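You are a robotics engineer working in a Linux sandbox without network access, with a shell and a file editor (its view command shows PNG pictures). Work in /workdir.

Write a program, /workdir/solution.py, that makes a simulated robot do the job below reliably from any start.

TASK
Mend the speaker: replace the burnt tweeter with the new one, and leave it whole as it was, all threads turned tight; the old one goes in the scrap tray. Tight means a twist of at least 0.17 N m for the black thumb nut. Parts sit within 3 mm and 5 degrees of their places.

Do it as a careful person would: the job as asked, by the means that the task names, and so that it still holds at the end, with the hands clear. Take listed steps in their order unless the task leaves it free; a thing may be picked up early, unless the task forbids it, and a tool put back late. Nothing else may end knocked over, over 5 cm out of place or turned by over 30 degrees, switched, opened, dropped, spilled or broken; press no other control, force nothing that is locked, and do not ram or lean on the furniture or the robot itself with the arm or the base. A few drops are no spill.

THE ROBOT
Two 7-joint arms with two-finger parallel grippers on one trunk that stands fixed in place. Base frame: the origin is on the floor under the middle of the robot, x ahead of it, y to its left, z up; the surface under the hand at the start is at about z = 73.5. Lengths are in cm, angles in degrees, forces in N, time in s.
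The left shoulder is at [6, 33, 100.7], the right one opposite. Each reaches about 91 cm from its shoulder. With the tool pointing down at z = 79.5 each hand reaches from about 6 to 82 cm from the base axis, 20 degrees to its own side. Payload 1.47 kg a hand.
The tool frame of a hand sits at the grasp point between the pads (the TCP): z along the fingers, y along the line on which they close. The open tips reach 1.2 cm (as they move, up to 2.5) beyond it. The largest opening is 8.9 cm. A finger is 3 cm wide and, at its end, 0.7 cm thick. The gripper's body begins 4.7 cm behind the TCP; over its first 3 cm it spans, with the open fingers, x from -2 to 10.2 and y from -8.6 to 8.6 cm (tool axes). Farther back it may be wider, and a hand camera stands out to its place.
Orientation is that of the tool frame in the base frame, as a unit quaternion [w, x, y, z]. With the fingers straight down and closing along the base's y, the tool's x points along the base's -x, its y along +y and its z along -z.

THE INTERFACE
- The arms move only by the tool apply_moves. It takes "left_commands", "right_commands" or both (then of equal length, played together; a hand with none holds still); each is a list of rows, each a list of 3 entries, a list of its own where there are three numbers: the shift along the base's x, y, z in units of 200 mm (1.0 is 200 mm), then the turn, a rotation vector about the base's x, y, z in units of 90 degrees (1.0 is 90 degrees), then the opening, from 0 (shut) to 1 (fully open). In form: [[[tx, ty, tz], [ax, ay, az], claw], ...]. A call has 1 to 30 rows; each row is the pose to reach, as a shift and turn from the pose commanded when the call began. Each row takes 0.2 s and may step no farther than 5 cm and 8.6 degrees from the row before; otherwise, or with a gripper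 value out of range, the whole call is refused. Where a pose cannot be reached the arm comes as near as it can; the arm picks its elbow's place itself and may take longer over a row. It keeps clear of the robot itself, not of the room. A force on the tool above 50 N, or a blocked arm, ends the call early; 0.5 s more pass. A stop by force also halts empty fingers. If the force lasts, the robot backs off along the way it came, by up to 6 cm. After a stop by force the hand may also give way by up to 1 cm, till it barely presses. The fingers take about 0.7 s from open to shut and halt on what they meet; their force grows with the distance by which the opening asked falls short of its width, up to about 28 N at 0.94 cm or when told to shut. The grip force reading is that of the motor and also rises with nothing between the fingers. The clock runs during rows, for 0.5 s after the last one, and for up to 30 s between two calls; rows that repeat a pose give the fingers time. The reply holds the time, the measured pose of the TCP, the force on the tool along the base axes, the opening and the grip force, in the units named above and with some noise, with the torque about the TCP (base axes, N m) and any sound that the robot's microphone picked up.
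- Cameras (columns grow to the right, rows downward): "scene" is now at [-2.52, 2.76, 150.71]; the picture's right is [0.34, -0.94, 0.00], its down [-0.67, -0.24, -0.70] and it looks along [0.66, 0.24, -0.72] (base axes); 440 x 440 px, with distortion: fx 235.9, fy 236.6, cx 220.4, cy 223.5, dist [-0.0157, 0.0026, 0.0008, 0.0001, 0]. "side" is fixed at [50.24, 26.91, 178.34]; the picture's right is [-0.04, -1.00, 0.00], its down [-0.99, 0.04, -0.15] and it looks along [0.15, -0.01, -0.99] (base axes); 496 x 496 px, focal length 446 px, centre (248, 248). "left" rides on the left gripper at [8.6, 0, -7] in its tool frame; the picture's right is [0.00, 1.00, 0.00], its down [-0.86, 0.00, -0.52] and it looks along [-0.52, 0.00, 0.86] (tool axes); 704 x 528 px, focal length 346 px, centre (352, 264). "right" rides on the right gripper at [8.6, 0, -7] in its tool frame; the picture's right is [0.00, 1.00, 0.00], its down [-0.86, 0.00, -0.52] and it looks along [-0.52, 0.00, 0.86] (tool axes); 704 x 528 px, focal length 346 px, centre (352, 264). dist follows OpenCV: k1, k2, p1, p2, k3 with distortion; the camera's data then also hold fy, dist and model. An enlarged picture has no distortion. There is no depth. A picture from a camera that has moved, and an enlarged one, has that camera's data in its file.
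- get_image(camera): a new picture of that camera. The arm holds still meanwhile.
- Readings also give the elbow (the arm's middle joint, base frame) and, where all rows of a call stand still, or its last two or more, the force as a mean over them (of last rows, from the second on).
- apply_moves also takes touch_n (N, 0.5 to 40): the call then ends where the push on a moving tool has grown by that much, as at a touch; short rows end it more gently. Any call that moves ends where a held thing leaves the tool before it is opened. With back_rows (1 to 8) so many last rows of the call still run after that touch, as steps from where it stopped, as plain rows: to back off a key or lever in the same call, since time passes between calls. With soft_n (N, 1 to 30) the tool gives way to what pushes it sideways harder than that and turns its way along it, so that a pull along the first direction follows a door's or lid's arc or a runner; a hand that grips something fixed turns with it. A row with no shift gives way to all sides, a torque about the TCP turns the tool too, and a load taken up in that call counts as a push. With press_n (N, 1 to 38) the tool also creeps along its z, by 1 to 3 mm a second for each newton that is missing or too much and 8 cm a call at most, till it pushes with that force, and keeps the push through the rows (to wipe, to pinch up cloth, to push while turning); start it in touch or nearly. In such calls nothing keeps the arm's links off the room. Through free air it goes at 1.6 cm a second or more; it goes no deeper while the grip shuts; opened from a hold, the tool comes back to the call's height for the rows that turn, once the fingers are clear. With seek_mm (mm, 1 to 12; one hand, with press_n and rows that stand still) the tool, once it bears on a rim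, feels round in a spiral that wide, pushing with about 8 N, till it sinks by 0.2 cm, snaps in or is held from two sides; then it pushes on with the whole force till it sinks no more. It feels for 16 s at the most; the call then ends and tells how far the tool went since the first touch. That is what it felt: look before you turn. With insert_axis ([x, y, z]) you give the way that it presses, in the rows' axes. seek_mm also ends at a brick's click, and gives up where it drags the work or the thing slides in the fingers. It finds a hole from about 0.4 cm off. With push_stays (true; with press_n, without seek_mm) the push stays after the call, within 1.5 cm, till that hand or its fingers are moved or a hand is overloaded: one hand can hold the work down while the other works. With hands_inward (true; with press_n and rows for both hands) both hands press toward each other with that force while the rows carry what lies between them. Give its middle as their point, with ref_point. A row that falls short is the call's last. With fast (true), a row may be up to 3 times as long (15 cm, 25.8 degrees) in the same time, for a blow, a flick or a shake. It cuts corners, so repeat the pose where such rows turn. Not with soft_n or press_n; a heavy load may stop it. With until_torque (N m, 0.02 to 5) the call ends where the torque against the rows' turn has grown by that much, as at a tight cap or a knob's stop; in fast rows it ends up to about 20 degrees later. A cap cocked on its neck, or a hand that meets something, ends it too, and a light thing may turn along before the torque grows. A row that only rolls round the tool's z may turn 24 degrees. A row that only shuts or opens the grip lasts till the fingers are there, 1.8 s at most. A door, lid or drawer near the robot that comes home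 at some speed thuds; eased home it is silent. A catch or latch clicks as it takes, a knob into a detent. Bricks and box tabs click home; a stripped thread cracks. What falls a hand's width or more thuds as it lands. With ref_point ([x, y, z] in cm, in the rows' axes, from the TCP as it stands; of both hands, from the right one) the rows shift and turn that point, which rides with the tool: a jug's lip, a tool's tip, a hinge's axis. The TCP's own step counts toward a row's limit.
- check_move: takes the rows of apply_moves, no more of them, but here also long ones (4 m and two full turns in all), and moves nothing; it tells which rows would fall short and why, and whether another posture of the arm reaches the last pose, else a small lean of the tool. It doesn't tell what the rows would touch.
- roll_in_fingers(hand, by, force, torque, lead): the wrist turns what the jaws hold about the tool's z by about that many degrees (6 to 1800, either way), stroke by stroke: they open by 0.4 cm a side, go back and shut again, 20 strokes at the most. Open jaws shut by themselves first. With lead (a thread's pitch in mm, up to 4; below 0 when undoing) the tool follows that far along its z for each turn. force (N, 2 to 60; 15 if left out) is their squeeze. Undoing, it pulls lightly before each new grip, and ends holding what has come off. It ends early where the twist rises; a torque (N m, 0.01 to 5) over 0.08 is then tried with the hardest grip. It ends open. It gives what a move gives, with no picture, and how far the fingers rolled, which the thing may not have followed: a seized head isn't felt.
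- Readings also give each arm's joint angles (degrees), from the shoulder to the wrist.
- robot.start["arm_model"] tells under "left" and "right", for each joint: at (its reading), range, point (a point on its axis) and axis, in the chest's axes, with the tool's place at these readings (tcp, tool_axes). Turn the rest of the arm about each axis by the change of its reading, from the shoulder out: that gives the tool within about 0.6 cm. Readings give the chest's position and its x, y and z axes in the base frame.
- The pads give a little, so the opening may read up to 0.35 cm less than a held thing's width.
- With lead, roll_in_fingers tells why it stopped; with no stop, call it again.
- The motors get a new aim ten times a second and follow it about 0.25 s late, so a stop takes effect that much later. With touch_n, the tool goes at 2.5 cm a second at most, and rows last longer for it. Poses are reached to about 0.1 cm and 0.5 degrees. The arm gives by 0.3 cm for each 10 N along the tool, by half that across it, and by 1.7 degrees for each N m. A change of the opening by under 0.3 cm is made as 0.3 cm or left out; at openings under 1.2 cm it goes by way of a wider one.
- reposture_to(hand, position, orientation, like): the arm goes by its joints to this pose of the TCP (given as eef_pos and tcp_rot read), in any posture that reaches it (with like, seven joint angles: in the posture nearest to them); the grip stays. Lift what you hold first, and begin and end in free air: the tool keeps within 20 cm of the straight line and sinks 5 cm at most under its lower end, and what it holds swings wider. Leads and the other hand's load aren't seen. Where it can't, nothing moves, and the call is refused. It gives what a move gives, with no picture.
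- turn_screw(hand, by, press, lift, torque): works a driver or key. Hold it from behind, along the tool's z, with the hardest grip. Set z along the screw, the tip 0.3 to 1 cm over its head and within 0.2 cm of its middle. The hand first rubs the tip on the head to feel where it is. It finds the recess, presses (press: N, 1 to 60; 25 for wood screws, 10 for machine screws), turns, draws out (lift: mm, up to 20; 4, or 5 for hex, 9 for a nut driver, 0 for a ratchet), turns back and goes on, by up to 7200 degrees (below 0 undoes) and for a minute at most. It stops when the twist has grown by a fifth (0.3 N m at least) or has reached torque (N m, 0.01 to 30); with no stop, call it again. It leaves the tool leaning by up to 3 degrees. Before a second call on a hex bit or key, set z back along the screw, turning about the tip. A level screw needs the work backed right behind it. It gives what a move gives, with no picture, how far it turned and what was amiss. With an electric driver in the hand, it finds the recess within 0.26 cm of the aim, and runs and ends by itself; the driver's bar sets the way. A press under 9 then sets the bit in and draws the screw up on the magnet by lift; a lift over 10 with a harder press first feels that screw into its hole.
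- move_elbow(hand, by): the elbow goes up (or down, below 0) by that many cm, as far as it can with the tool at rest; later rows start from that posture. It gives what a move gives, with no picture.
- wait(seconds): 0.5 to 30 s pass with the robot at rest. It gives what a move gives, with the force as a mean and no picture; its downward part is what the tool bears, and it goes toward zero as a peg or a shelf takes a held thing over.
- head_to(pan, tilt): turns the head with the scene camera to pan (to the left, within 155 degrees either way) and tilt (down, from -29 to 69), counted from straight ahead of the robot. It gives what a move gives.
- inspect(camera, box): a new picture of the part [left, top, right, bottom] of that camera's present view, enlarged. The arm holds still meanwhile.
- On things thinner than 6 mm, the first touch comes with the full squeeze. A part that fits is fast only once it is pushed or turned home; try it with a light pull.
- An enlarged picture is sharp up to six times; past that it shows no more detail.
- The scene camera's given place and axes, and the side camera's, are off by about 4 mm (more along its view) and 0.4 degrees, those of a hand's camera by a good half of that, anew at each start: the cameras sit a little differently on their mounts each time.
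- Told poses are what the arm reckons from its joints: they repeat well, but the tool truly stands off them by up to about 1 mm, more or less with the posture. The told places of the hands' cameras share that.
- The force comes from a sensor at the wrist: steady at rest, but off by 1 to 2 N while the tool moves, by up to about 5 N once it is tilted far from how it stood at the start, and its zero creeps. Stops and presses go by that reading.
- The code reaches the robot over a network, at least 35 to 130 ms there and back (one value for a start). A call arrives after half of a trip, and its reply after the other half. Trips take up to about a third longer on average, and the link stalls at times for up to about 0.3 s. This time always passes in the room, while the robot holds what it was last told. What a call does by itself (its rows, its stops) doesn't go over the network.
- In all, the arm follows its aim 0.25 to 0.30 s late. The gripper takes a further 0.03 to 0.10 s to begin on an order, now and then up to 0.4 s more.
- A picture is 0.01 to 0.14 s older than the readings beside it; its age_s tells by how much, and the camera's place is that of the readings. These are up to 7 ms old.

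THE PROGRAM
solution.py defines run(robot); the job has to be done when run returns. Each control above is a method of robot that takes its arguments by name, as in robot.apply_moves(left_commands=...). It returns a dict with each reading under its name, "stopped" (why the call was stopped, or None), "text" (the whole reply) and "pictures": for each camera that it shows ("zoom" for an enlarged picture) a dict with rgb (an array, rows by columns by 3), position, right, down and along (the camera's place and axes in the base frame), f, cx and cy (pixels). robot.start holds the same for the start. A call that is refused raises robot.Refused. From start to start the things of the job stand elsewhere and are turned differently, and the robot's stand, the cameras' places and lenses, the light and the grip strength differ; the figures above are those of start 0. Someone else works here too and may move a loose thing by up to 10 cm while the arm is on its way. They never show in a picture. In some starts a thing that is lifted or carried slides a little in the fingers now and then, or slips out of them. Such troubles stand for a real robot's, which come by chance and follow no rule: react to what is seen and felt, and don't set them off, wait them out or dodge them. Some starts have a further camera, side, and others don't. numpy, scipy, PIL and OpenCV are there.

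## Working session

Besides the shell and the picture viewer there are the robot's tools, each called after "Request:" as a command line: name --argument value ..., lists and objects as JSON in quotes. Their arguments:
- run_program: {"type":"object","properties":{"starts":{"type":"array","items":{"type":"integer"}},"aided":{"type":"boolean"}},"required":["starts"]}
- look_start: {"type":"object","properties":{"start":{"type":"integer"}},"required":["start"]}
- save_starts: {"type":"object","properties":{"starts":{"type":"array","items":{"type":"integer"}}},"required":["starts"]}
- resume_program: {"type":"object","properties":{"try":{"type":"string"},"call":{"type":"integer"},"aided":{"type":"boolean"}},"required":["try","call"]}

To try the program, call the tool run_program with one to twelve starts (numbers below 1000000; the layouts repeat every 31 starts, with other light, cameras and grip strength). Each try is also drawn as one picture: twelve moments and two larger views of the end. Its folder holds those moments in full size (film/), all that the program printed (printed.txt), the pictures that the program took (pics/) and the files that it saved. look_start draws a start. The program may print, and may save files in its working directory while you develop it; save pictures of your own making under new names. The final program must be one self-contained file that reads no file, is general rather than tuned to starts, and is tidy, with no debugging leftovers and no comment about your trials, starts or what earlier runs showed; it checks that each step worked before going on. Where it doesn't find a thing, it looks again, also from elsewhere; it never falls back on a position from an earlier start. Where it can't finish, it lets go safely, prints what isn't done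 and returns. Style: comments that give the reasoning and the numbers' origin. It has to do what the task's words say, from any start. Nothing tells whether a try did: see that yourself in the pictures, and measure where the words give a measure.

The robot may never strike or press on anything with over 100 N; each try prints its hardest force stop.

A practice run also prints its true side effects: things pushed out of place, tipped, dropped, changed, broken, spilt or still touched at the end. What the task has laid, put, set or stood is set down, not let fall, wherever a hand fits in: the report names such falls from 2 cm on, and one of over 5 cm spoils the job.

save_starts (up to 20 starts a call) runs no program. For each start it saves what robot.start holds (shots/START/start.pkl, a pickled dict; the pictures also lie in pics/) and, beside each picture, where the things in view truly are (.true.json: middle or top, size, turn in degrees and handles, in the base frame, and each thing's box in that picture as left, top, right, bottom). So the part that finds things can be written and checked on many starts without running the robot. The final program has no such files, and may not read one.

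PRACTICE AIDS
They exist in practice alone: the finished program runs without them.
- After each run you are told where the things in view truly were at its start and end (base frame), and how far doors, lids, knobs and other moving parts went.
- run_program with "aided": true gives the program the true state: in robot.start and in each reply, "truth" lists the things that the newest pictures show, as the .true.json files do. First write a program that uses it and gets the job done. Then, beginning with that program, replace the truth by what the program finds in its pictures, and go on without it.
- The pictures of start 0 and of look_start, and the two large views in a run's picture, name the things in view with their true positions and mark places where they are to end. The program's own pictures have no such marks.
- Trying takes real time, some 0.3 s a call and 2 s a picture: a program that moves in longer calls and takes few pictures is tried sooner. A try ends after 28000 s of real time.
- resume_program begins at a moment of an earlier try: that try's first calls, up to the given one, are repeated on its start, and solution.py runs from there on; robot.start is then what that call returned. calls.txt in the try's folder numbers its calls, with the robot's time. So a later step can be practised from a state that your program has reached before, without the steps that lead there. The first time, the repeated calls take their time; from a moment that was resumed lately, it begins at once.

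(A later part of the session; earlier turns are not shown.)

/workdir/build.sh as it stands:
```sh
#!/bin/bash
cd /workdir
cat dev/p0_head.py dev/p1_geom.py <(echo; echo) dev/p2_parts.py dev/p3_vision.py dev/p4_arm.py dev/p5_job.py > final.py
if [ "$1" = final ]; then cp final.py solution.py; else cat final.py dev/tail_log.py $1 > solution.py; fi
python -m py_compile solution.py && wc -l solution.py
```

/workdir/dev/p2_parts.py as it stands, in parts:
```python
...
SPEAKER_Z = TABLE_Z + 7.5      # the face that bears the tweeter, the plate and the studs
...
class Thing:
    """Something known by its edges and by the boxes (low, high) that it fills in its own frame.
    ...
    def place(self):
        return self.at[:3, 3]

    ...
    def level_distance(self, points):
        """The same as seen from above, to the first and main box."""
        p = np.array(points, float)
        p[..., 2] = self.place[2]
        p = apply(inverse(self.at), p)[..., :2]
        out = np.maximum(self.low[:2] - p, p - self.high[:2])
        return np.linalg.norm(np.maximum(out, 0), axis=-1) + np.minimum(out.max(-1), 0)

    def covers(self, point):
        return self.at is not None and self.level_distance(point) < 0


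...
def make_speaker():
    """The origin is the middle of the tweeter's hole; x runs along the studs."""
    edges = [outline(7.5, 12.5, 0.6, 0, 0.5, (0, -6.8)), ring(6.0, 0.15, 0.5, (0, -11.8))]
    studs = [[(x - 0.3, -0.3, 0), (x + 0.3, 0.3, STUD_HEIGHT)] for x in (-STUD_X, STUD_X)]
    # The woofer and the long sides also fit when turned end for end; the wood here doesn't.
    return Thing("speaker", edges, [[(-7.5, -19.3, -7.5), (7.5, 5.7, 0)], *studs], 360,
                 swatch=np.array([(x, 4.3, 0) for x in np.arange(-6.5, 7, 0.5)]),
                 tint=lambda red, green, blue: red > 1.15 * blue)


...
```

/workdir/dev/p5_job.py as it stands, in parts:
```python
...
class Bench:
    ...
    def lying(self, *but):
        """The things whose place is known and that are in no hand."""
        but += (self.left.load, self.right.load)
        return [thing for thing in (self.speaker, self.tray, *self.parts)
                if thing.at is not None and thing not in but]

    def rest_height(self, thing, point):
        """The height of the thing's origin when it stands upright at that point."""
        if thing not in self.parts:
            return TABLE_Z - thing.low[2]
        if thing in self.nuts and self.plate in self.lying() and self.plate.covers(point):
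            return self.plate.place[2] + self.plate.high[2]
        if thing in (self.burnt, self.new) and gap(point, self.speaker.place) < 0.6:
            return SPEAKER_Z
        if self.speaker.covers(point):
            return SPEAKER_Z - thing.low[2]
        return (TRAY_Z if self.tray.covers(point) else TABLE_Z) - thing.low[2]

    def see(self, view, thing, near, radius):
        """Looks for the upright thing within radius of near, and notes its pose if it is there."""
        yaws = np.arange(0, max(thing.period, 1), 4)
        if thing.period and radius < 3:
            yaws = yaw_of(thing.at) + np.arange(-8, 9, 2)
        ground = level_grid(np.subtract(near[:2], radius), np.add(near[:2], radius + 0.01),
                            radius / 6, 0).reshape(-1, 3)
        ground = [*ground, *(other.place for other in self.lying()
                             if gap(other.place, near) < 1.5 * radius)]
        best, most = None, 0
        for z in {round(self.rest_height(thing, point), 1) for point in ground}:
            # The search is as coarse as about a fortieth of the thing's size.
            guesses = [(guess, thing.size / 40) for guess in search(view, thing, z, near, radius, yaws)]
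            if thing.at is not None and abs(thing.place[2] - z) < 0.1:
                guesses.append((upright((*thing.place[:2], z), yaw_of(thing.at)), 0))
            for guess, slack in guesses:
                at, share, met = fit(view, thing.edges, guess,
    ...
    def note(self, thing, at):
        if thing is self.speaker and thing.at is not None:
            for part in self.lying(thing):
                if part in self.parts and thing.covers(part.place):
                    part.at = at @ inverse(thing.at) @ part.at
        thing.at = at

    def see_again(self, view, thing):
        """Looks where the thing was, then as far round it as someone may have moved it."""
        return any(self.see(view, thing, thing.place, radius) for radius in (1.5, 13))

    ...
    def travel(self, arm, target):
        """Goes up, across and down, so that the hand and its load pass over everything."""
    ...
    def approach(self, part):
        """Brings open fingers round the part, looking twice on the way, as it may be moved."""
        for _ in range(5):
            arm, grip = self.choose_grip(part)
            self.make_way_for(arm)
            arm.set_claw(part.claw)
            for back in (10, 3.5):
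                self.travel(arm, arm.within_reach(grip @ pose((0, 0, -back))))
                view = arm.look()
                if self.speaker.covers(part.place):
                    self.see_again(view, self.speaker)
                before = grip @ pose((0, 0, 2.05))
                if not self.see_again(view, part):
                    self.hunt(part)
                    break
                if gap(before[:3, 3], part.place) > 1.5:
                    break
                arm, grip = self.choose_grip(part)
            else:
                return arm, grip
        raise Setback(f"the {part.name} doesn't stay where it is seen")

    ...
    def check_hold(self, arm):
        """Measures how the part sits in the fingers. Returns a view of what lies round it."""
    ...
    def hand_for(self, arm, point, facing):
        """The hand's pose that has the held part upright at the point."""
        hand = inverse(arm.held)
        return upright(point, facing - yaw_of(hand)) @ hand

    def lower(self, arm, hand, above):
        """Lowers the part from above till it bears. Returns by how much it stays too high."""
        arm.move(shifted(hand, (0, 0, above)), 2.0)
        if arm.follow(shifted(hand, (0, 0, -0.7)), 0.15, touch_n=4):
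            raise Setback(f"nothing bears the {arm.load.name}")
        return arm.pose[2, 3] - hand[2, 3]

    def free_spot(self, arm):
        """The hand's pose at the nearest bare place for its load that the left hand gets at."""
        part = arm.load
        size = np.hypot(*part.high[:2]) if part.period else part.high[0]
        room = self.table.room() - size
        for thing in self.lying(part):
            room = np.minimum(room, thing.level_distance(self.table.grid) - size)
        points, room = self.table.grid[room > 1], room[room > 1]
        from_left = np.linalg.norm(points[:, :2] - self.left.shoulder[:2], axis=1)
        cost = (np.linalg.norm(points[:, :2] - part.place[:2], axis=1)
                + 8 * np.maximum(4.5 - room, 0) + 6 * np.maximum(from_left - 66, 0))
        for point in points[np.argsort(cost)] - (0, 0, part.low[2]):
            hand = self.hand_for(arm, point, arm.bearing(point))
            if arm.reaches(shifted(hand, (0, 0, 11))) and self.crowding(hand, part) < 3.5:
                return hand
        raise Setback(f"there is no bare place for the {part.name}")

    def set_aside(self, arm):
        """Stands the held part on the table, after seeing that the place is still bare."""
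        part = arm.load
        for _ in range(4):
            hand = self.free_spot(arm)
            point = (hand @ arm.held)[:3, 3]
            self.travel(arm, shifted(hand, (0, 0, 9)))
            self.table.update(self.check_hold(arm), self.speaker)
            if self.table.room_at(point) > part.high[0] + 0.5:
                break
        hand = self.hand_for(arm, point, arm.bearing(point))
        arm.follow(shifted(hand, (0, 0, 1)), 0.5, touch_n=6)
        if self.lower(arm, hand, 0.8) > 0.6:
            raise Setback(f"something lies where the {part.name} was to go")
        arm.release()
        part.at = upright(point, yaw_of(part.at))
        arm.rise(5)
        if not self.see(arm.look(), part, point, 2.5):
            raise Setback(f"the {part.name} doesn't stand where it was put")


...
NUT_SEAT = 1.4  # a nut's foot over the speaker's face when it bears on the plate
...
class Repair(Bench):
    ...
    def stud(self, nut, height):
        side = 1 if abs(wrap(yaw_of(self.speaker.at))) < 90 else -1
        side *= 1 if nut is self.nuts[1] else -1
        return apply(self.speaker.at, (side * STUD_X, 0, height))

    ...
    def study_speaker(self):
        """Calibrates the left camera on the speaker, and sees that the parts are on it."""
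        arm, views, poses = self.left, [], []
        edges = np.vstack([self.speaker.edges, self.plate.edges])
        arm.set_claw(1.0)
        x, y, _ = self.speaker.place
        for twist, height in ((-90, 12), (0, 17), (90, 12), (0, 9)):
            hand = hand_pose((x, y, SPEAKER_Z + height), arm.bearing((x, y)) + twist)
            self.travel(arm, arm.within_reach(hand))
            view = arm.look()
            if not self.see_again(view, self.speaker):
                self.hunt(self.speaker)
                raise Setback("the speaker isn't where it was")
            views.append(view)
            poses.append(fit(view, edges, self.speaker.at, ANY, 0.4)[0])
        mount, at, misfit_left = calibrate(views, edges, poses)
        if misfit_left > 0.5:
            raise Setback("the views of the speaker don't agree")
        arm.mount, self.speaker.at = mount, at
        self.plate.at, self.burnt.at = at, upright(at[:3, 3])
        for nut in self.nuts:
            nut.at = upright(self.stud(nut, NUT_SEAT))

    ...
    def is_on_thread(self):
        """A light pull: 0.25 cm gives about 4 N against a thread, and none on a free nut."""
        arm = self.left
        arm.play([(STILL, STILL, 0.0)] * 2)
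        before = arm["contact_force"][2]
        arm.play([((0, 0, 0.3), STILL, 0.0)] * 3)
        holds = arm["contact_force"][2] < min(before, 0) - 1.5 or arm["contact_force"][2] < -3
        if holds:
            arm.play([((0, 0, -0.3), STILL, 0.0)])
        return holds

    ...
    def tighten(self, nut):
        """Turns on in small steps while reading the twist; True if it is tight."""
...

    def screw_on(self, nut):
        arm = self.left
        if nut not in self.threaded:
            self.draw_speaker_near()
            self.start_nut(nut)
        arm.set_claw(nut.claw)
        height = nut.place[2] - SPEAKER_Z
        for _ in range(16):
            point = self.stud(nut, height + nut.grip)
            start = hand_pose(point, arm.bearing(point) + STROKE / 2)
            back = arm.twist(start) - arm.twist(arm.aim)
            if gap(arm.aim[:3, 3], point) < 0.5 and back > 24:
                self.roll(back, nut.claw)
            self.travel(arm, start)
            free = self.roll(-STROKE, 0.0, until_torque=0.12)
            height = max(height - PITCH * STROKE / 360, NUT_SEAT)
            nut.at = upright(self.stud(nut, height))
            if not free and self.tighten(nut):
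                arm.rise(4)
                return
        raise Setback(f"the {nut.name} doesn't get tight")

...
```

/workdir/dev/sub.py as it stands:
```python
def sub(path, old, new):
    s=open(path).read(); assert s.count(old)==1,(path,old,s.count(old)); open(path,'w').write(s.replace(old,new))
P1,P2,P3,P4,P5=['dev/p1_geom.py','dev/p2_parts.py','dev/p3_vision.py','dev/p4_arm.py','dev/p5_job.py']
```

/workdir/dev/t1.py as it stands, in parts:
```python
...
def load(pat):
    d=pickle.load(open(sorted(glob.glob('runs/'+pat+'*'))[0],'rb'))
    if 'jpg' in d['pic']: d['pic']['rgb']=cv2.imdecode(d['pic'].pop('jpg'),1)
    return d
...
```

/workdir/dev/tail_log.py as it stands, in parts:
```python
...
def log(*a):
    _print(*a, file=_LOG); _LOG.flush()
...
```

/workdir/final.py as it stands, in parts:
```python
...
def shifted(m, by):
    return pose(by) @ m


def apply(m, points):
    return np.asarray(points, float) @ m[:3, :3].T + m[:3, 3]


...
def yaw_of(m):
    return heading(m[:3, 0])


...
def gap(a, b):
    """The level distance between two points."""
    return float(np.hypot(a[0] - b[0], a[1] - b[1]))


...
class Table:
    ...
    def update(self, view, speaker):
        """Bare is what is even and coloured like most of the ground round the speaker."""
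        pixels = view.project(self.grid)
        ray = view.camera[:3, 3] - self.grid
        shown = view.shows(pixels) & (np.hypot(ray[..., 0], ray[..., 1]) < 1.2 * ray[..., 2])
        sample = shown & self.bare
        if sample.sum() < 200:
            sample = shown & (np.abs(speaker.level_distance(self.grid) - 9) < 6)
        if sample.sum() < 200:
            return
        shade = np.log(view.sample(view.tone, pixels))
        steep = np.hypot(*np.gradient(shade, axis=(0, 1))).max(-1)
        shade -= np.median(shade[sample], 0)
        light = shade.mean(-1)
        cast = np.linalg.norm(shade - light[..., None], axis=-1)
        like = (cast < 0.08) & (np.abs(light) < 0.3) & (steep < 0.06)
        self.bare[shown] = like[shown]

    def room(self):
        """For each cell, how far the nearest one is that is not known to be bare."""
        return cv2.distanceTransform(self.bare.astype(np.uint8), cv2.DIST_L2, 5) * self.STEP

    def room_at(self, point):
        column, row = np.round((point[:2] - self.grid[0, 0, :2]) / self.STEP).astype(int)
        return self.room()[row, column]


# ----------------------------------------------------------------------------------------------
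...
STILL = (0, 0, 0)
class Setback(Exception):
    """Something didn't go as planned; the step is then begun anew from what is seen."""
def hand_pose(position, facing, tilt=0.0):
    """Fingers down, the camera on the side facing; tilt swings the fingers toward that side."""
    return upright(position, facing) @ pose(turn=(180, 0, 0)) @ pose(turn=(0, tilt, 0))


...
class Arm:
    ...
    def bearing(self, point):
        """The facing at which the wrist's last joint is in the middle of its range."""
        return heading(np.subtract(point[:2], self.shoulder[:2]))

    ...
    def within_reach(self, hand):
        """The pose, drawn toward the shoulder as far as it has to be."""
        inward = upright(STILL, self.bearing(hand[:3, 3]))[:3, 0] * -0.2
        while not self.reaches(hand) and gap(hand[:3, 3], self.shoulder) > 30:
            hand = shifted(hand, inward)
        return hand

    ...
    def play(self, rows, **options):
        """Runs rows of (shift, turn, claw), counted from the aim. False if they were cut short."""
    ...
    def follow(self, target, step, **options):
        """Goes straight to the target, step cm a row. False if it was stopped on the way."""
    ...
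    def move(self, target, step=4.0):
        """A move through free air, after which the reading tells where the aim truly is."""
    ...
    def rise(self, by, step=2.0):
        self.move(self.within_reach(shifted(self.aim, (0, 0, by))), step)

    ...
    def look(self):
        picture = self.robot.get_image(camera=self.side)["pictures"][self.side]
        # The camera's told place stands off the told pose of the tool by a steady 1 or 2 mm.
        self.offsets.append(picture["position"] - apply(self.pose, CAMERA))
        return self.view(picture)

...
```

View /workdir/pics/a.png

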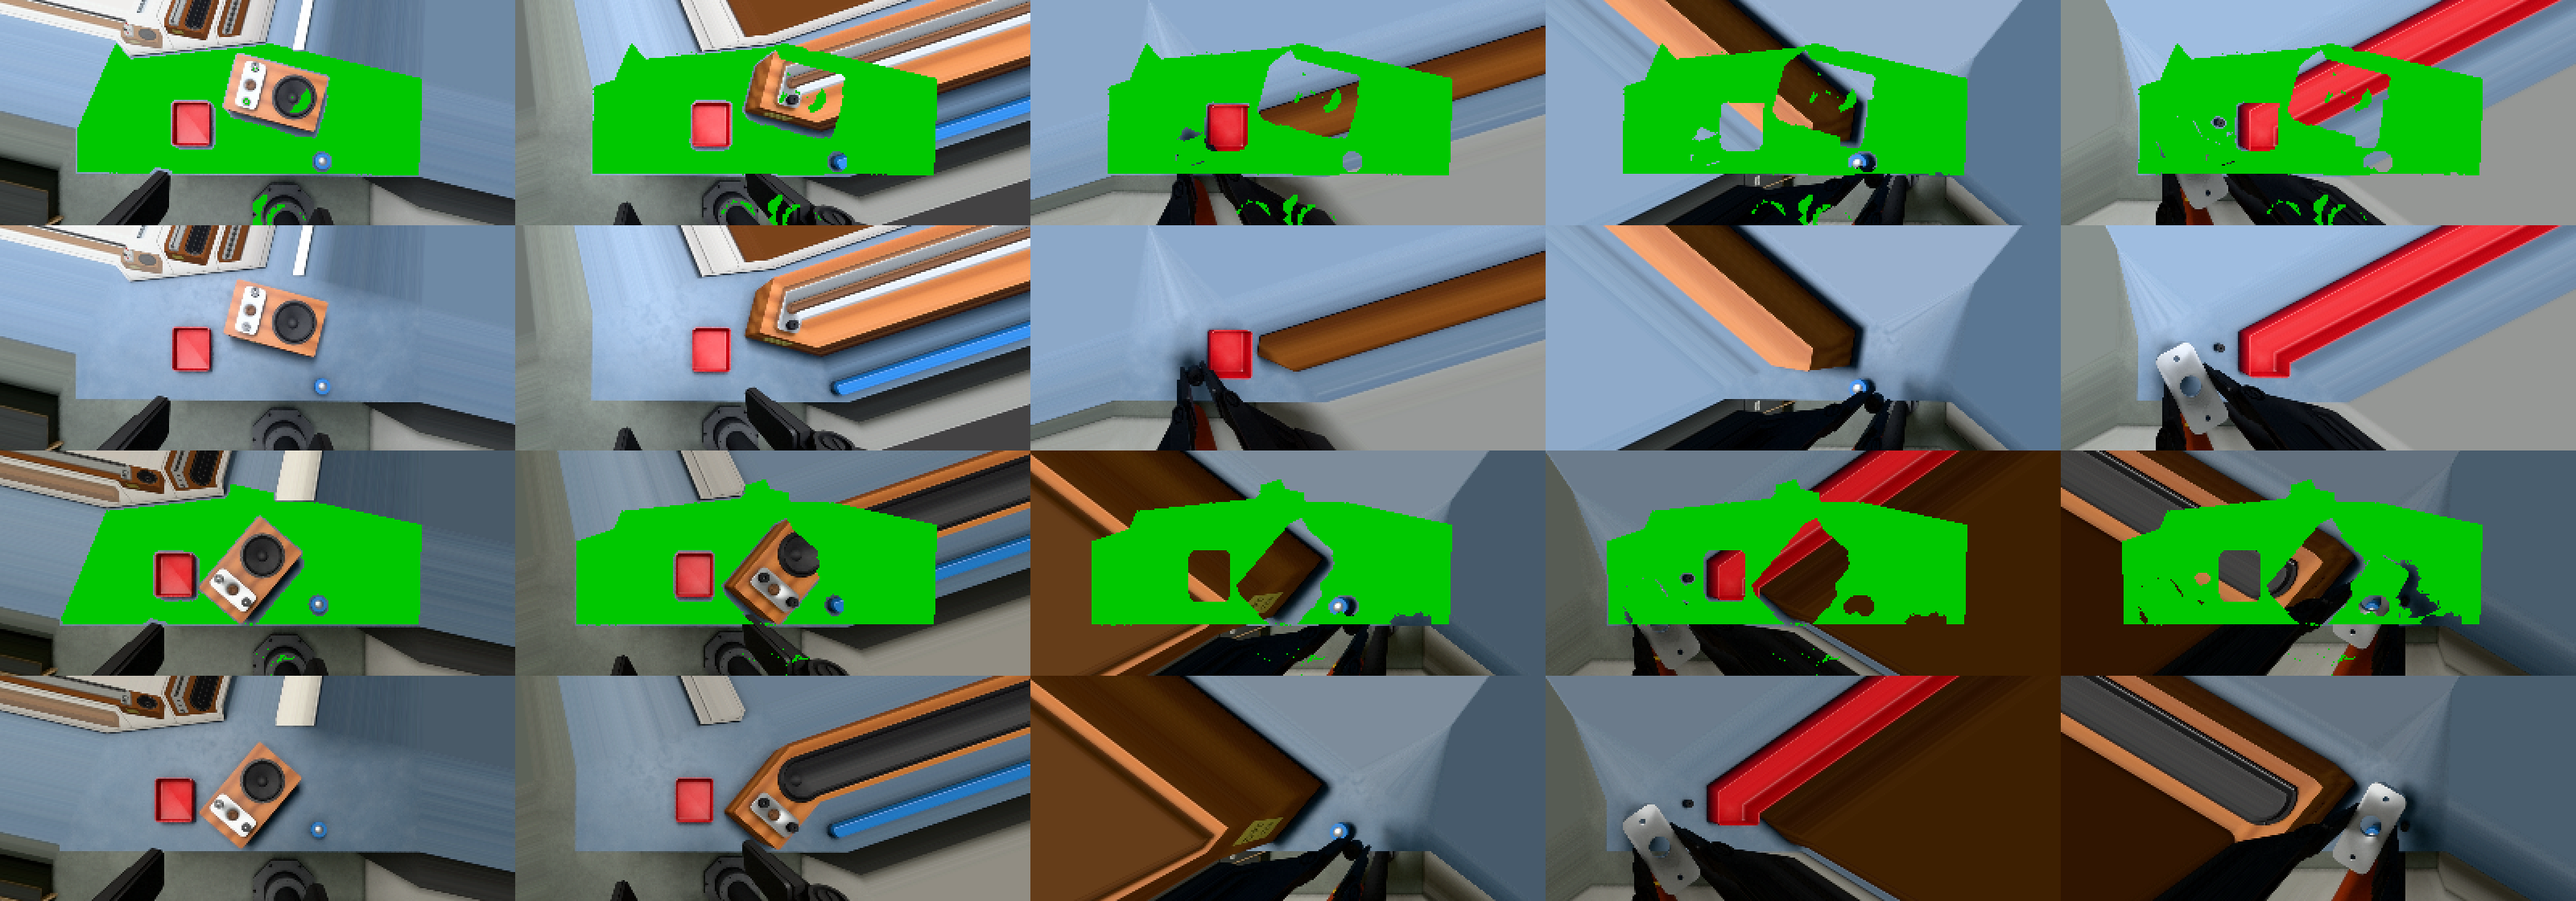

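```bash
cd /workdir && python - <<'EOF'
exec(open('dev/sub.py').read())
sub(P2,'''    # The woofer and the long sides also fit when turned end for end; the wood here doesn't.
    return Thing("speaker", edges, [[(-7.5, -19.3, -7.5), (7.5, 5.7, 0)], *studs], 360,
                 swatch=np.array([(x, 4.3, 0) for x in np.arange(-6.5, 7, 0.5)]),
                 tint=lambda red, green, blue: red > 1.15 * blue)
''','''    return Thing("speaker", edges, [[(-7.5, -19.3, -7.5), (7.5, 5.7, 0)], *studs], 360)
''')
sub(P5,'''        if thing.period and radius < 3:
            yaws = yaw_of(thing.at) + np.arange(-8, 9, 2)
''','''        if thing.period and radius < 3:
            yaws = yaw_of(thing.at) + np.arange(-8, 9, 2)
        elif thing is self.speaker and thing.at is not None:
            # Where its ends are out of view, it also fits turned end for end about the woofer.
            yaws = yaw_of(thing.at) + np.arange(-80, 81, 4)
''')
sub(P3,'''
    def room_at(self, point):
        column, row = np.round((point[:2] - self.grid[0, 0, :2]) / self.STEP).astype(int)
        return self.room()[row, column]
''','''
    def avoid(self, point):
        self.bare &= np.linalg.norm(self.grid[..., :2] - point[:2], axis=-1) > 2
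''')
sub(P3,'''        self.bare[shown] = like[shown]
''','''        self.bare |= shown & like
''')
sub(P5,'''        """Stands the held part on the table, after seeing that the place is still bare."""
        part = arm.load
        for _ in range(4):
            hand = self.free_spot(arm)
            point = (hand @ arm.held)[:3, 3]
            self.travel(arm, shifted(hand, (0, 0, 9)))
            self.table.update(self.check_hold(arm), self.speaker)
            if self.table.room_at(point) > part.high[0] + 0.5:
                break
        hand = self.hand_for(arm, point, arm.bearing(point))
        arm.follow(shifted(hand, (0, 0, 1)), 0.5, touch_n=6)
        if self.lower(arm, hand, 0.8) > 0.6:
            raise Setback(f"something lies where the {part.name} was to go")
''','''        """Stands the held part on the table, after seeing that nothing was moved to that place."""
        part = arm.load
        for _ in range(4):
            hand = self.free_spot(arm)
            point = (hand @ arm.held)[:3, 3]
            self.travel(arm, shifted(hand, (0, 0, 9)))
            view = self.check_hold(arm)
            for thing in self.lying():
                if thing.level_distance(point) < 10 + part.size and not self.is_on_speaker(thing):
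                    self.see_again(view, thing)
            if min(thing.level_distance(point) for thing in self.lying()) > part.size:
                break
        if self.lower(arm, self.hand_for(arm, point, arm.bearing(point)), 0.8) > 0.6:
            self.table.avoid(point)
            raise Setback(f"something lies where the {part.name} was to go")
''')
sub(P5,'''        arm.move(shifted(hand, (0, 0, above)), 2.0)
        if arm.follow(shifted(hand, (0, 0, -0.7)), 0.15, touch_n=4):
            raise Setback(f"nothing bears the {arm.load.name}")
''','''        arm.move(shifted(hand, (0, 0, max(above, arm.aim[2, 3] - hand[2, 3]))), 2.0)
        if (arm.follow(shifted(hand, (0, 0, above)), 0.5, touch_n=6)
                and arm.follow(shifted(hand, (0, 0, -0.7)), 0.15, touch_n=4)):
            raise Setback(f"nothing bears the {arm.load.name}")
''')
sub(P5,'''        """Lowers the part from above till it bears. Returns by how much it stays too high."""''',
'''        """Lowers the part till it bears, slowly from above on. Returns how high it stays."""''')
sub(P5,'''        hand = self.hand_for(arm, point, arm.bearing(point))
        arm.follow(shifted(hand, (0, 0, 1)), 0.5, touch_n=6)
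        if self.lower(arm, hand, 0.8) > 0.6:
''','''        if self.lower(arm, self.hand_for(arm, point, arm.bearing(point)), 0.8) > 0.6:
''')
sub(P5,'''                if part in self.parts and thing.covers(part.place):
''','''                if self.is_on_speaker(part):
''')
sub(P5,'''    def rest_height(self, thing, point):''','''    def is_on_speaker(self, thing):
        return thing in self.parts and self.speaker.covers(thing.place)

    def rest_height(self, thing, point):''')
sub(P5,'''                if self.speaker.covers(part.place):
''','''                if self.is_on_speaker(part):
''')
sub(P5,'''        x, y, _ = self.speaker.place
        for twist, height in ((-90, 12), (0, 17), (90, 12), (0, 9)):
            hand = hand_pose((x, y, SPEAKER_Z + height), arm.bearing((x, y)) + twist)
''','''        # Views from one spot alone couldn't tell a turned camera from a turned speaker.
        for twist, along, height in ((0, -11, 13), (-90, -4, 12), (0, 3, 15), (90, 0, 12), (0, 0, 8)):
            point = apply(self.speaker.at, (0, along, height))
            hand = hand_pose(point, arm.bearing(point) + twist)
''')
sub(P5,'''        arm.play([(STILL, STILL, 0.0)] * 2)
        before''','''        before''')
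sub(P5,'''            if not free and self.tighten(nut):
                arm.rise(4)
                return
''','''            if not free and self.tighten(nut):
                return self.check_down(nut)
''')
sub(P5,'''    def screw_on(self, nut):''','''    def check_down(self, nut):
        """Seen at a slant, a nut that has jammed short of the plate seems to stand off its stud."""
        arm = self.left
        point = self.stud(nut, NUT_SEAT)
        arm.move(arm.within_reach(hand_pose(point + (0, 0, nut.grip + 4), yaw_of(arm.aim))), 2.0)
        view = arm.look()
        if not (self.see_again(view, self.speaker) and self.see(view, nut, point, 1.5)
                and gap(nut.place, self.stud(nut, 0)) < 0.15):
            raise Setback(f"the {nut.name} isn't down on the face plate")

    def screw_on(self, nut):''')
EOF
cat > dev/x_tight.py <<'EOF'
_roll = Repair.roll
def roll(self, by, claw, **o):
    r = _roll(self, by, claw, **o)
    if by == -8 or (by < 0 and claw == 0 and not r):
        t = self.left.robot.r.get_image(camera='left').get('truth', [])
        log('    nuts', [(x['centre'], x['yaw']) for x in t if 'nut' in x['name']])
    return r
Repair.roll = roll
EOF
./build.sh dev/x_tight.py
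```

```text
1326 solution.py
```

Request:
run_program --starts '[30,1,2,3,11,19,22,8]' --aided true

```text
start 30: the program ran to its end; ended at 653 s after 394 calls; force stops 0; side effects: none; picture: runs/013_start30/film.png
truly, at the start (base frame, cm): cherry wall speaker middle [74.5, 15.0, 78.3], turned -104.0 degrees; new tweeter middle [55.3, 0.4, 75.1], turned 95.0 degrees; aluminium face plate middle [76.1, 21.6, 81.7], turned -104.0 degrees; black thumb nut middle [71.7, 22.7, 83.1], turned -104.0 degrees; black thumb nut middle [80.5, 20.5, 83.1], turned -104.0 degrees; burnt tweeter middle [76.1, 21.6, 80.8], turned -104.0 degrees; scrap top [66.0, 39.5, 73.9], turned -90.0 degrees; scrap tray middle [66.0, 39.5, 74.7], turned -90.0 degrees
truly, at the end (base frame, cm): cherry wall speaker middle [69.1, 16.0, 78.3], turned -93.0 degrees; new tweeter middle [69.5, 22.8, 80.8], turned 98.0 degrees; aluminium face plate middle [69.5, 22.8, 81.7], turned -93.0 degrees; black thumb nut middle [65.0, 23.0, 83.7], turned -76.0 degrees; black thumb nut middle [74.0, 22.5, 83.1], turned 47.0 degrees; burnt tweeter middle [66.2, 39.5, 75.5], turned -77.0 degrees; scrap top [66.0, 39.5, 73.9], turned -90.0 degrees; scrap tray middle [66.0, 39.5, 74.7], turned -90.0 degrees; leaflet middle [98.6, 39.5, 86.8], turned -83.0 degrees
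Done: find the speaker, the tray and the new tweeter.
Done: measure the speaker.
Done: take off the near nut.
Done: take off the far nut.
Done: take off the face plate.
Done: put the burnt tweeter in the scrap tray.
Done: put the new tweeter in.
Done: put the face plate back.
twists [0.26 0.29 0.21 0.11 0.12 0.32 0.17 0.14 0.17]
Done: screw the far nut tight.
Trouble: the near nut didn't take the thread.
Trouble: the near nut slipped out of the fingers.
Trouble: the near nut doesn't come free.
Trouble: the near nut doesn't come free.
Trouble: the near nut doesn't come free.
Trouble: the near nut doesn't come free.
Not done: screw the near nut tight; slide the speaker back

start 1: the program ran to its end; ended at 101 s after 64 calls; force stops 0; side effects: none; picture: runs/013_start1/film.png
truly, at the start (base frame, cm): cherry wall speaker middle [67.3, 21.6, 78.3], turned -40.0 degrees; new tweeter middle [57.4, 1.5, 75.1], turned 39.0 degrees; aluminium face plate middle [62.1, 26.0, 81.7], turned -40.0 degrees; black thumb nut middle [59.2, 22.5, 83.1], turned -40.0 degrees; black thumb nut middle [65.0, 29.4, 83.1], turned -40.0 degrees; burnt tweeter middle [62.1, 26.0, 80.8], turned -40.0 degrees; scrap top [66.0, 44.5, 73.9], turned -90.0 degrees; scrap tray middle [66.0, 44.5, 74.7], turned -90.0 degrees
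truly, at the end (base frame, cm): cherry wall speaker middle [67.3, 21.6, 78.3], turned -40.0 degrees; new tweeter middle [57.4, 1.5, 75.1], turned 39.0 degrees; aluminium face plate middle [62.1, 26.0, 81.7], turned -40.0 degrees; black thumb nut middle [59.2, 22.5, 83.1], turned -40.0 degrees; black thumb nut middle [65.0, 29.4, 83.1], turned -40.0 degrees; burnt tweeter middle [62.1, 26.0, 80.8], turned -40.0 degrees; scrap top [66.0, 44.5, 73.9], turned -90.0 degrees; scrap tray middle [66.0, 44.5, 74.7], turned -90.0 degrees; leaflet middle [97.8, 51.8, 86.8], turned -84.0 degrees
Done: find the speaker, the tray and the new tweeter.
Done: measure the speaker.
Trouble: the near nut doesn't stay where it is seen.
Trouble: no hand gets at the near nut.
Trouble: no hand gets at the near nut.
Trouble: no hand gets at the near nut.
Trouble: no hand gets at the near nut.
Trouble: no hand gets at the near nut.
Not done: take off the near nut; take off the far nut; take off the face plate; put the burnt tweeter in the scrap tray; put the new tweeter in; put the face plate back; screw the far nut tight; screw the near nut tight; slide the speaker back

start 2: the program ran to its end; ended at 639 s after 376 calls; force stops 0; side effects: none; picture: runs/013_start2/film.png
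truly, at the start (base frame, cm): cherry wall speaker middle [72.6, 22.5, 78.3], turned -62.0 degrees; new tweeter middle [68.9, 0.4, 75.1], turned 106.0 degrees; aluminium face plate middle [69.5, 28.5, 81.7], turned -62.0 degrees; black thumb nut middle [65.5, 26.5, 83.1], turned -62.0 degrees; black thumb nut middle [73.5, 30.6, 83.1], turned -62.0 degrees; burnt tweeter middle [69.5, 28.5, 80.8], turned -62.0 degrees; scrap top [71.0, 44.5, 73.9], turned -90.0 degrees; scrap tray middle [71.0, 44.5, 74.7], turned -90.0 degrees
truly, at the end (base frame, cm): cherry wall speaker middle [72.6, 22.5, 78.3], turned -62.0 degrees; new tweeter middle [69.5, 28.6, 80.8], turned 179.0 degrees; aluminium face plate middle [69.5, 28.6, 81.7], turned -62.0 degrees; black thumb nut middle [65.5, 26.5, 83.1], turned 84.0 degrees; black thumb nut middle [73.4, 30.7, 83.1], turned 78.0 degrees; burnt tweeter middle [70.9, 44.5, 75.5], turned -53.0 degrees; scrap top [71.0, 44.5, 73.9], turned -90.0 degrees; scrap tray middle [71.0, 44.5, 74.7], turned -90.0 degrees; leaflet middle [99.2, 43.9, 86.8], turned -84.0 degrees
Done: find the speaker, the tray and the new tweeter.
Done: measure the speaker.
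Done: take off the near nut.
Done: take off the far nut.
Done: take off the face plate.
Done: put the burnt tweeter in the scrap tray.
Done: put the new tweeter in.
Done: put the face plate back.
twists [0.11 0.05 0.03 0.15 0.31 0.13 0.19 0.1  0.26]
Done: screw the far nut tight.
twists [0.04 0.12 0.21 0.28 0.25 0.11 0.07 0.17 0.11]
Done: screw the near nut tight.
Done: slide the speaker back.

start 3: the program ran to its end; ended at 96 s after 72 calls; force stops 0; side effects: none; picture: runs/013_start3/film.png
truly, at the start (base frame, cm): cherry wall speaker middle [69.0, 7.8, 78.3], turned -74.0 degrees; new tweeter middle [53.5, -1.3, 75.1], turned 57.0 degrees; aluminium face plate middle [67.0, 14.4, 81.7], turned -74.0 degrees; black thumb nut middle [62.7, 13.1, 83.1], turned -74.0 degrees; black thumb nut middle [71.4, 15.6, 83.1], turned -74.0 degrees; burnt tweeter middle [67.0, 14.4, 80.8], turned -74.0 degrees; scrap top [66.0, 39.5, 73.9], turned -90.0 degrees; scrap tray middle [66.0, 39.5, 74.7], turned -90.0 degrees
truly, at the end (base frame, cm): cherry wall speaker middle [69.0, 7.8, 78.3], turned -74.0 degrees; new tweeter middle [53.5, -1.3, 75.1], turned 57.0 degrees; aluminium face plate middle [67.0, 14.4, 81.7], turned -74.0 degrees; black thumb nut middle [62.7, 13.1, 83.1], turned -74.0 degrees; black thumb nut middle [71.4, 15.6, 83.1], turned -74.0 degrees; burnt tweeter middle [67.0, 14.4, 80.8], turned -74.0 degrees; scrap top [66.0, 39.5, 73.9], turned -90.0 degrees
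Done: find the speaker, the tray and the new tweeter.
Trouble: the speaker isn't where it was.
Trouble: the speaker isn't where it was.
Trouble: the speaker isn't where it was.
Trouble: the speaker isn't where it was.
Trouble: the speaker isn't where it was.
Trouble: the speaker isn't where it was.
Not done: measure the speaker; take off the near nut; take off the far nut; take off the face plate; put the burnt tweeter in the scrap tray; put the new tweeter in; put the face plate back; screw the far nut tight; screw the near nut tight; slide the speaker back

start 11: the program ran to its end; ended at 447 s after 245 calls; force stops 0; side effects: tr plate is still touched; picture: runs/013_start11/film.png
truly, at the start (base frame, cm): cherry wall speaker middle [71.6, 18.5, 78.3], turned -46.0 degrees; new tweeter middle [78.8, -3.6, 75.1], turned 167.0 degrees; aluminium face plate middle [66.9, 23.4, 81.7], turned -46.0 degrees; black thumb nut middle [63.7, 20.2, 83.1], turned -46.0 degrees; black thumb nut middle [70.2, 26.5, 83.1], turned -46.0 degrees; burnt tweeter middle [66.9, 23.4, 80.8], turned -46.0 degrees; scrap top [71.0, 44.5, 73.9], turned -90.0 degrees; scrap tray middle [71.0, 44.5, 74.7], turned -90.0 degrees
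truly, at the end (base frame, cm): cherry wall speaker middle [71.6, 18.5, 78.3], turned -46.0 degrees; new tweeter middle [66.9, 23.4, 80.8], turned -63.0 degrees; aluminium face plate middle [66.9, 23.4, 84.6], turned -46.0 degrees; black thumb nut middle [62.0, 0.5, 74.2], turned 47.0 degrees; black thumb nut middle [67.5, 56.0, 74.2], turned 95.0 degrees; burnt tweeter middle [70.9, 44.6, 75.5], turned -35.0 degrees; scrap top [71.0, 44.5, 73.9], turned -90.0 degrees; scrap tray middle [71.0, 44.5, 74.7], turned -90.0 degrees; leaflet middle [99.7, 53.5, 86.8], turned -98.0 degrees
Done: find the speaker, the tray and the new tweeter.
Done: measure the speaker.
Done: take off the near nut.
Done: take off the far nut.
Done: take off the face plate.
Done: put the burnt tweeter in the scrap tray.
Done: put the new tweeter in.
Trouble: the face plate can't be made out in the fingers.
Trouble: the face plate can't be made out in the fingers.
Trouble: the face plate can't be made out in the fingers.
Trouble: the face plate can't be made out in the fingers.
Trouble: the face plate can't be made out in the fingers.
Trouble: the face plate can't be made out in the fingers.
Not done: put the face plate back; screw the far nut tight; screw the near nut tight; slide the speaker back

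start 19: the program ran to its end; ended at 664 s after 449 calls; force stops 0; side effects: none; picture: runs/013_start19/film.png
truly, at the start (base frame, cm): cherry wall speaker middle [65.6, 8.4, 78.3], turned -85.0 degrees; new tweeter middle [77.9, -19.3, 75.1], turned -107.0 degrees; aluminium face plate middle [64.9, 15.2, 81.7], turned -85.0 degrees; black thumb nut middle [60.5, 14.8, 83.1], turned -85.0 degrees; black thumb nut middle [69.4, 15.6, 83.1], turned -85.0 degrees; burnt tweeter middle [64.9, 15.2, 80.8], turned -85.0 degrees; scrap top [66.0, 39.5, 73.9], turned -90.0 degrees; scrap tray middle [66.0, 39.5, 74.7], turned -90.0 degrees
truly, at the end (base frame, cm): cherry wall speaker middle [65.6, 8.5, 78.3], turned -85.0 degrees; new tweeter middle [64.9, 15.3, 80.8], turned -33.0 degrees; aluminium face plate middle [64.9, 15.3, 81.7], turned -85.0 degrees; black thumb nut middle [54.7, 31.1, 74.2], turned 45.0 degrees; black thumb nut middle [69.4, 15.7, 83.1], turned 46.0 degrees; burnt tweeter middle [66.0, 39.4, 75.5], turned -63.0 degrees; scrap top [66.0, 39.5, 73.9], turned -90.0 degrees; scrap tray middle [66.0, 39.5, 74.7], turned -90.0 degrees; leaflet middle [95.6, 47.2, 86.8], turned -98.0 degrees; leaflet middle [98.6, -12.0, 86.8], turned 90.0 degrees
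Done: find the speaker, the tray and the new tweeter.
Done: measure the speaker.
Done: take off the near nut.
Done: take off the far nut.
Done: take off the face plate.
Done: put the burnt tweeter in the scrap tray.
Done: put the new tweeter in.
Done: put the face plate back.
twists [0.05 0.12 0.15 0.23 0.13 0.05 0.2  0.24 0.2 ]
Trouble: the far nut isn't down on the face plate.
twists [0.1  0.1  0.17 0.28 0.12 0.13 0.14 0.26 0.12]
Trouble: the far nut isn't down on the face plate.
twists [0.11 0.09 0.17 0.19 0.23 0.1  0.03 0.26 0.11]
Trouble: the far nut isn't down on the face plate.
twists [0.1  0.05 0.16 0.24 0.22 0.12 0.1  0.28 0.2 ]
Trouble: the far nut isn't down on the face plate.
twists [0.07 0.04 0.18 0.23 0.2  0.15 0.07 0.25 0.21]
Trouble: the far nut isn't down on the face plate.
twists [0.16 0.03 0.23 0.23 0.16 0.12 0.12 0.35 0.18]
Trouble: the far nut isn't down on the face plate.
Not done: screw the far nut tight; screw the near nut tight; slide the speaker back

start 22: the program ran to its end; ended at 803 s after 399 calls; force stops 0; side effects: none; picture: runs/013_start22/film.png
truly, at the start (base frame, cm): cherry wall speaker middle [69.9, 18.3, 78.3], turned -151.0 degrees; new tweeter middle [67.4, -12.4, 75.1], turned 80.0 degrees; aluminium face plate middle [75.8, 21.5, 81.7], turned -151.0 degrees; black thumb nut middle [73.7, 25.5, 83.1], turned -151.0 degrees; black thumb nut middle [78.0, 17.6, 83.1], turned -151.0 degrees; burnt tweeter middle [75.8, 21.6, 80.8], turned -151.0 degrees; scrap top [66.0, 39.5, 73.9], turned -90.0 degrees; scrap tray middle [66.0, 39.5, 74.7], turned -90.0 degrees
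truly, at the end (base frame, cm): cherry wall speaker middle [66.6, 19.1, 78.3], turned -148.0 degrees; new tweeter middle [67.4, -12.4, 75.1], turned 80.0 degrees; aluminium face plate middle [62.0, 62.0, 74.2], turned -63.0 degrees; black thumb nut middle [69.1, 51.5, 74.2], turned 120.0 degrees; black thumb nut middle [61.5, -2.5, 74.2], turned -48.0 degrees; burnt tweeter middle [66.0, 39.6, 75.5], turned -126.0 degrees; scrap top [66.0, 39.5, 73.9], turned -90.0 degrees; leaflet middle [98.6, -12.0, 86.8], turned 90.0 degrees
Done: find the speaker, the tray and the new tweeter.
Done: measure the speaker.
Done: take off the near nut.
Done: take off the far nut.
Done: take off the face plate.
Done: put the burnt tweeter in the scrap tray.
Trouble: the new tweeter doesn't stay where it is seen.
Trouble: the new tweeter doesn't stay where it is seen.
Trouble: the new tweeter doesn't stay where it is seen.
Trouble: the new tweeter doesn't stay where it is seen.
Trouble: the new tweeter doesn't stay where it is seen.
Trouble: the new tweeter doesn't stay where it is seen.
Not done: put the new tweeter in; put the face plate back; screw the far nut tight; screw the near nut tight; slide the speaker back

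start 8: the program ran to its end; ended at 767 s after 433 calls; force stops 0; side effects: none; picture: runs/013_start8/film.png
truly, at the start (base frame, cm): cherry wall speaker middle [70.2, 15.0, 78.3], turned -144.0 degrees; new tweeter middle [73.7, -14.7, 75.1], turned 12.0 degrees; aluminium face plate middle [75.7, 19.0, 81.7], turned -144.0 degrees; black thumb nut middle [73.1, 22.6, 83.1], turned -144.0 degrees; black thumb nut middle [78.3, 15.3, 83.1], turned -144.0 degrees; burnt tweeter middle [75.7, 19.0, 80.8], turned -144.0 degrees; scrap top [66.0, 44.5, 73.9], turned -90.0 degrees
truly, at the end (base frame, cm): cherry wall speaker middle [69.5, 15.2, 78.3], turned -144.0 degrees; new tweeter middle [74.9, 19.2, 80.8], turned -33.0 degrees; aluminium face plate middle [75.0, 19.2, 81.7], turned -144.0 degrees; black thumb nut middle [72.3, 22.8, 83.1], turned -11.0 degrees; black thumb nut middle [77.6, 15.5, 83.1], turned -10.0 degrees; burnt tweeter middle [66.0, 44.6, 75.5], turned -114.0 degrees; scrap top [66.0, 44.5, 73.9], turned -90.0 degrees; scrap tray middle [66.0, 44.5, 74.7], turned -90.0 degrees
Done: find the speaker, the tray and the new tweeter.
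Done: measure the speaker.
Done: take off the near nut.
Done: take off the far nut.
Done: take off the face plate.
Done: put the burnt tweeter in the scrap tray.
Trouble: the right arm was stopped on its way.
Trouble: the right arm was stopped on its way.
Trouble: the new tweeter doesn't go into its hole.
Trouble: the new tweeter doesn't go into its hole.
Trouble: the new tweeter doesn't go into its hole.
Done: put the new tweeter in.
Done: put the face plate back.
twists [0.15 0.13 0.18 0.21 0.07 0.05 0.21 0.17 0.13]
Done: screw the far nut tight.
twists [0.08 0.16 0.2  0.19 0.12 0.16 0.1  0.25 0.13]
Done: screw the near nut tight.
Done: slide the speaker back.
```

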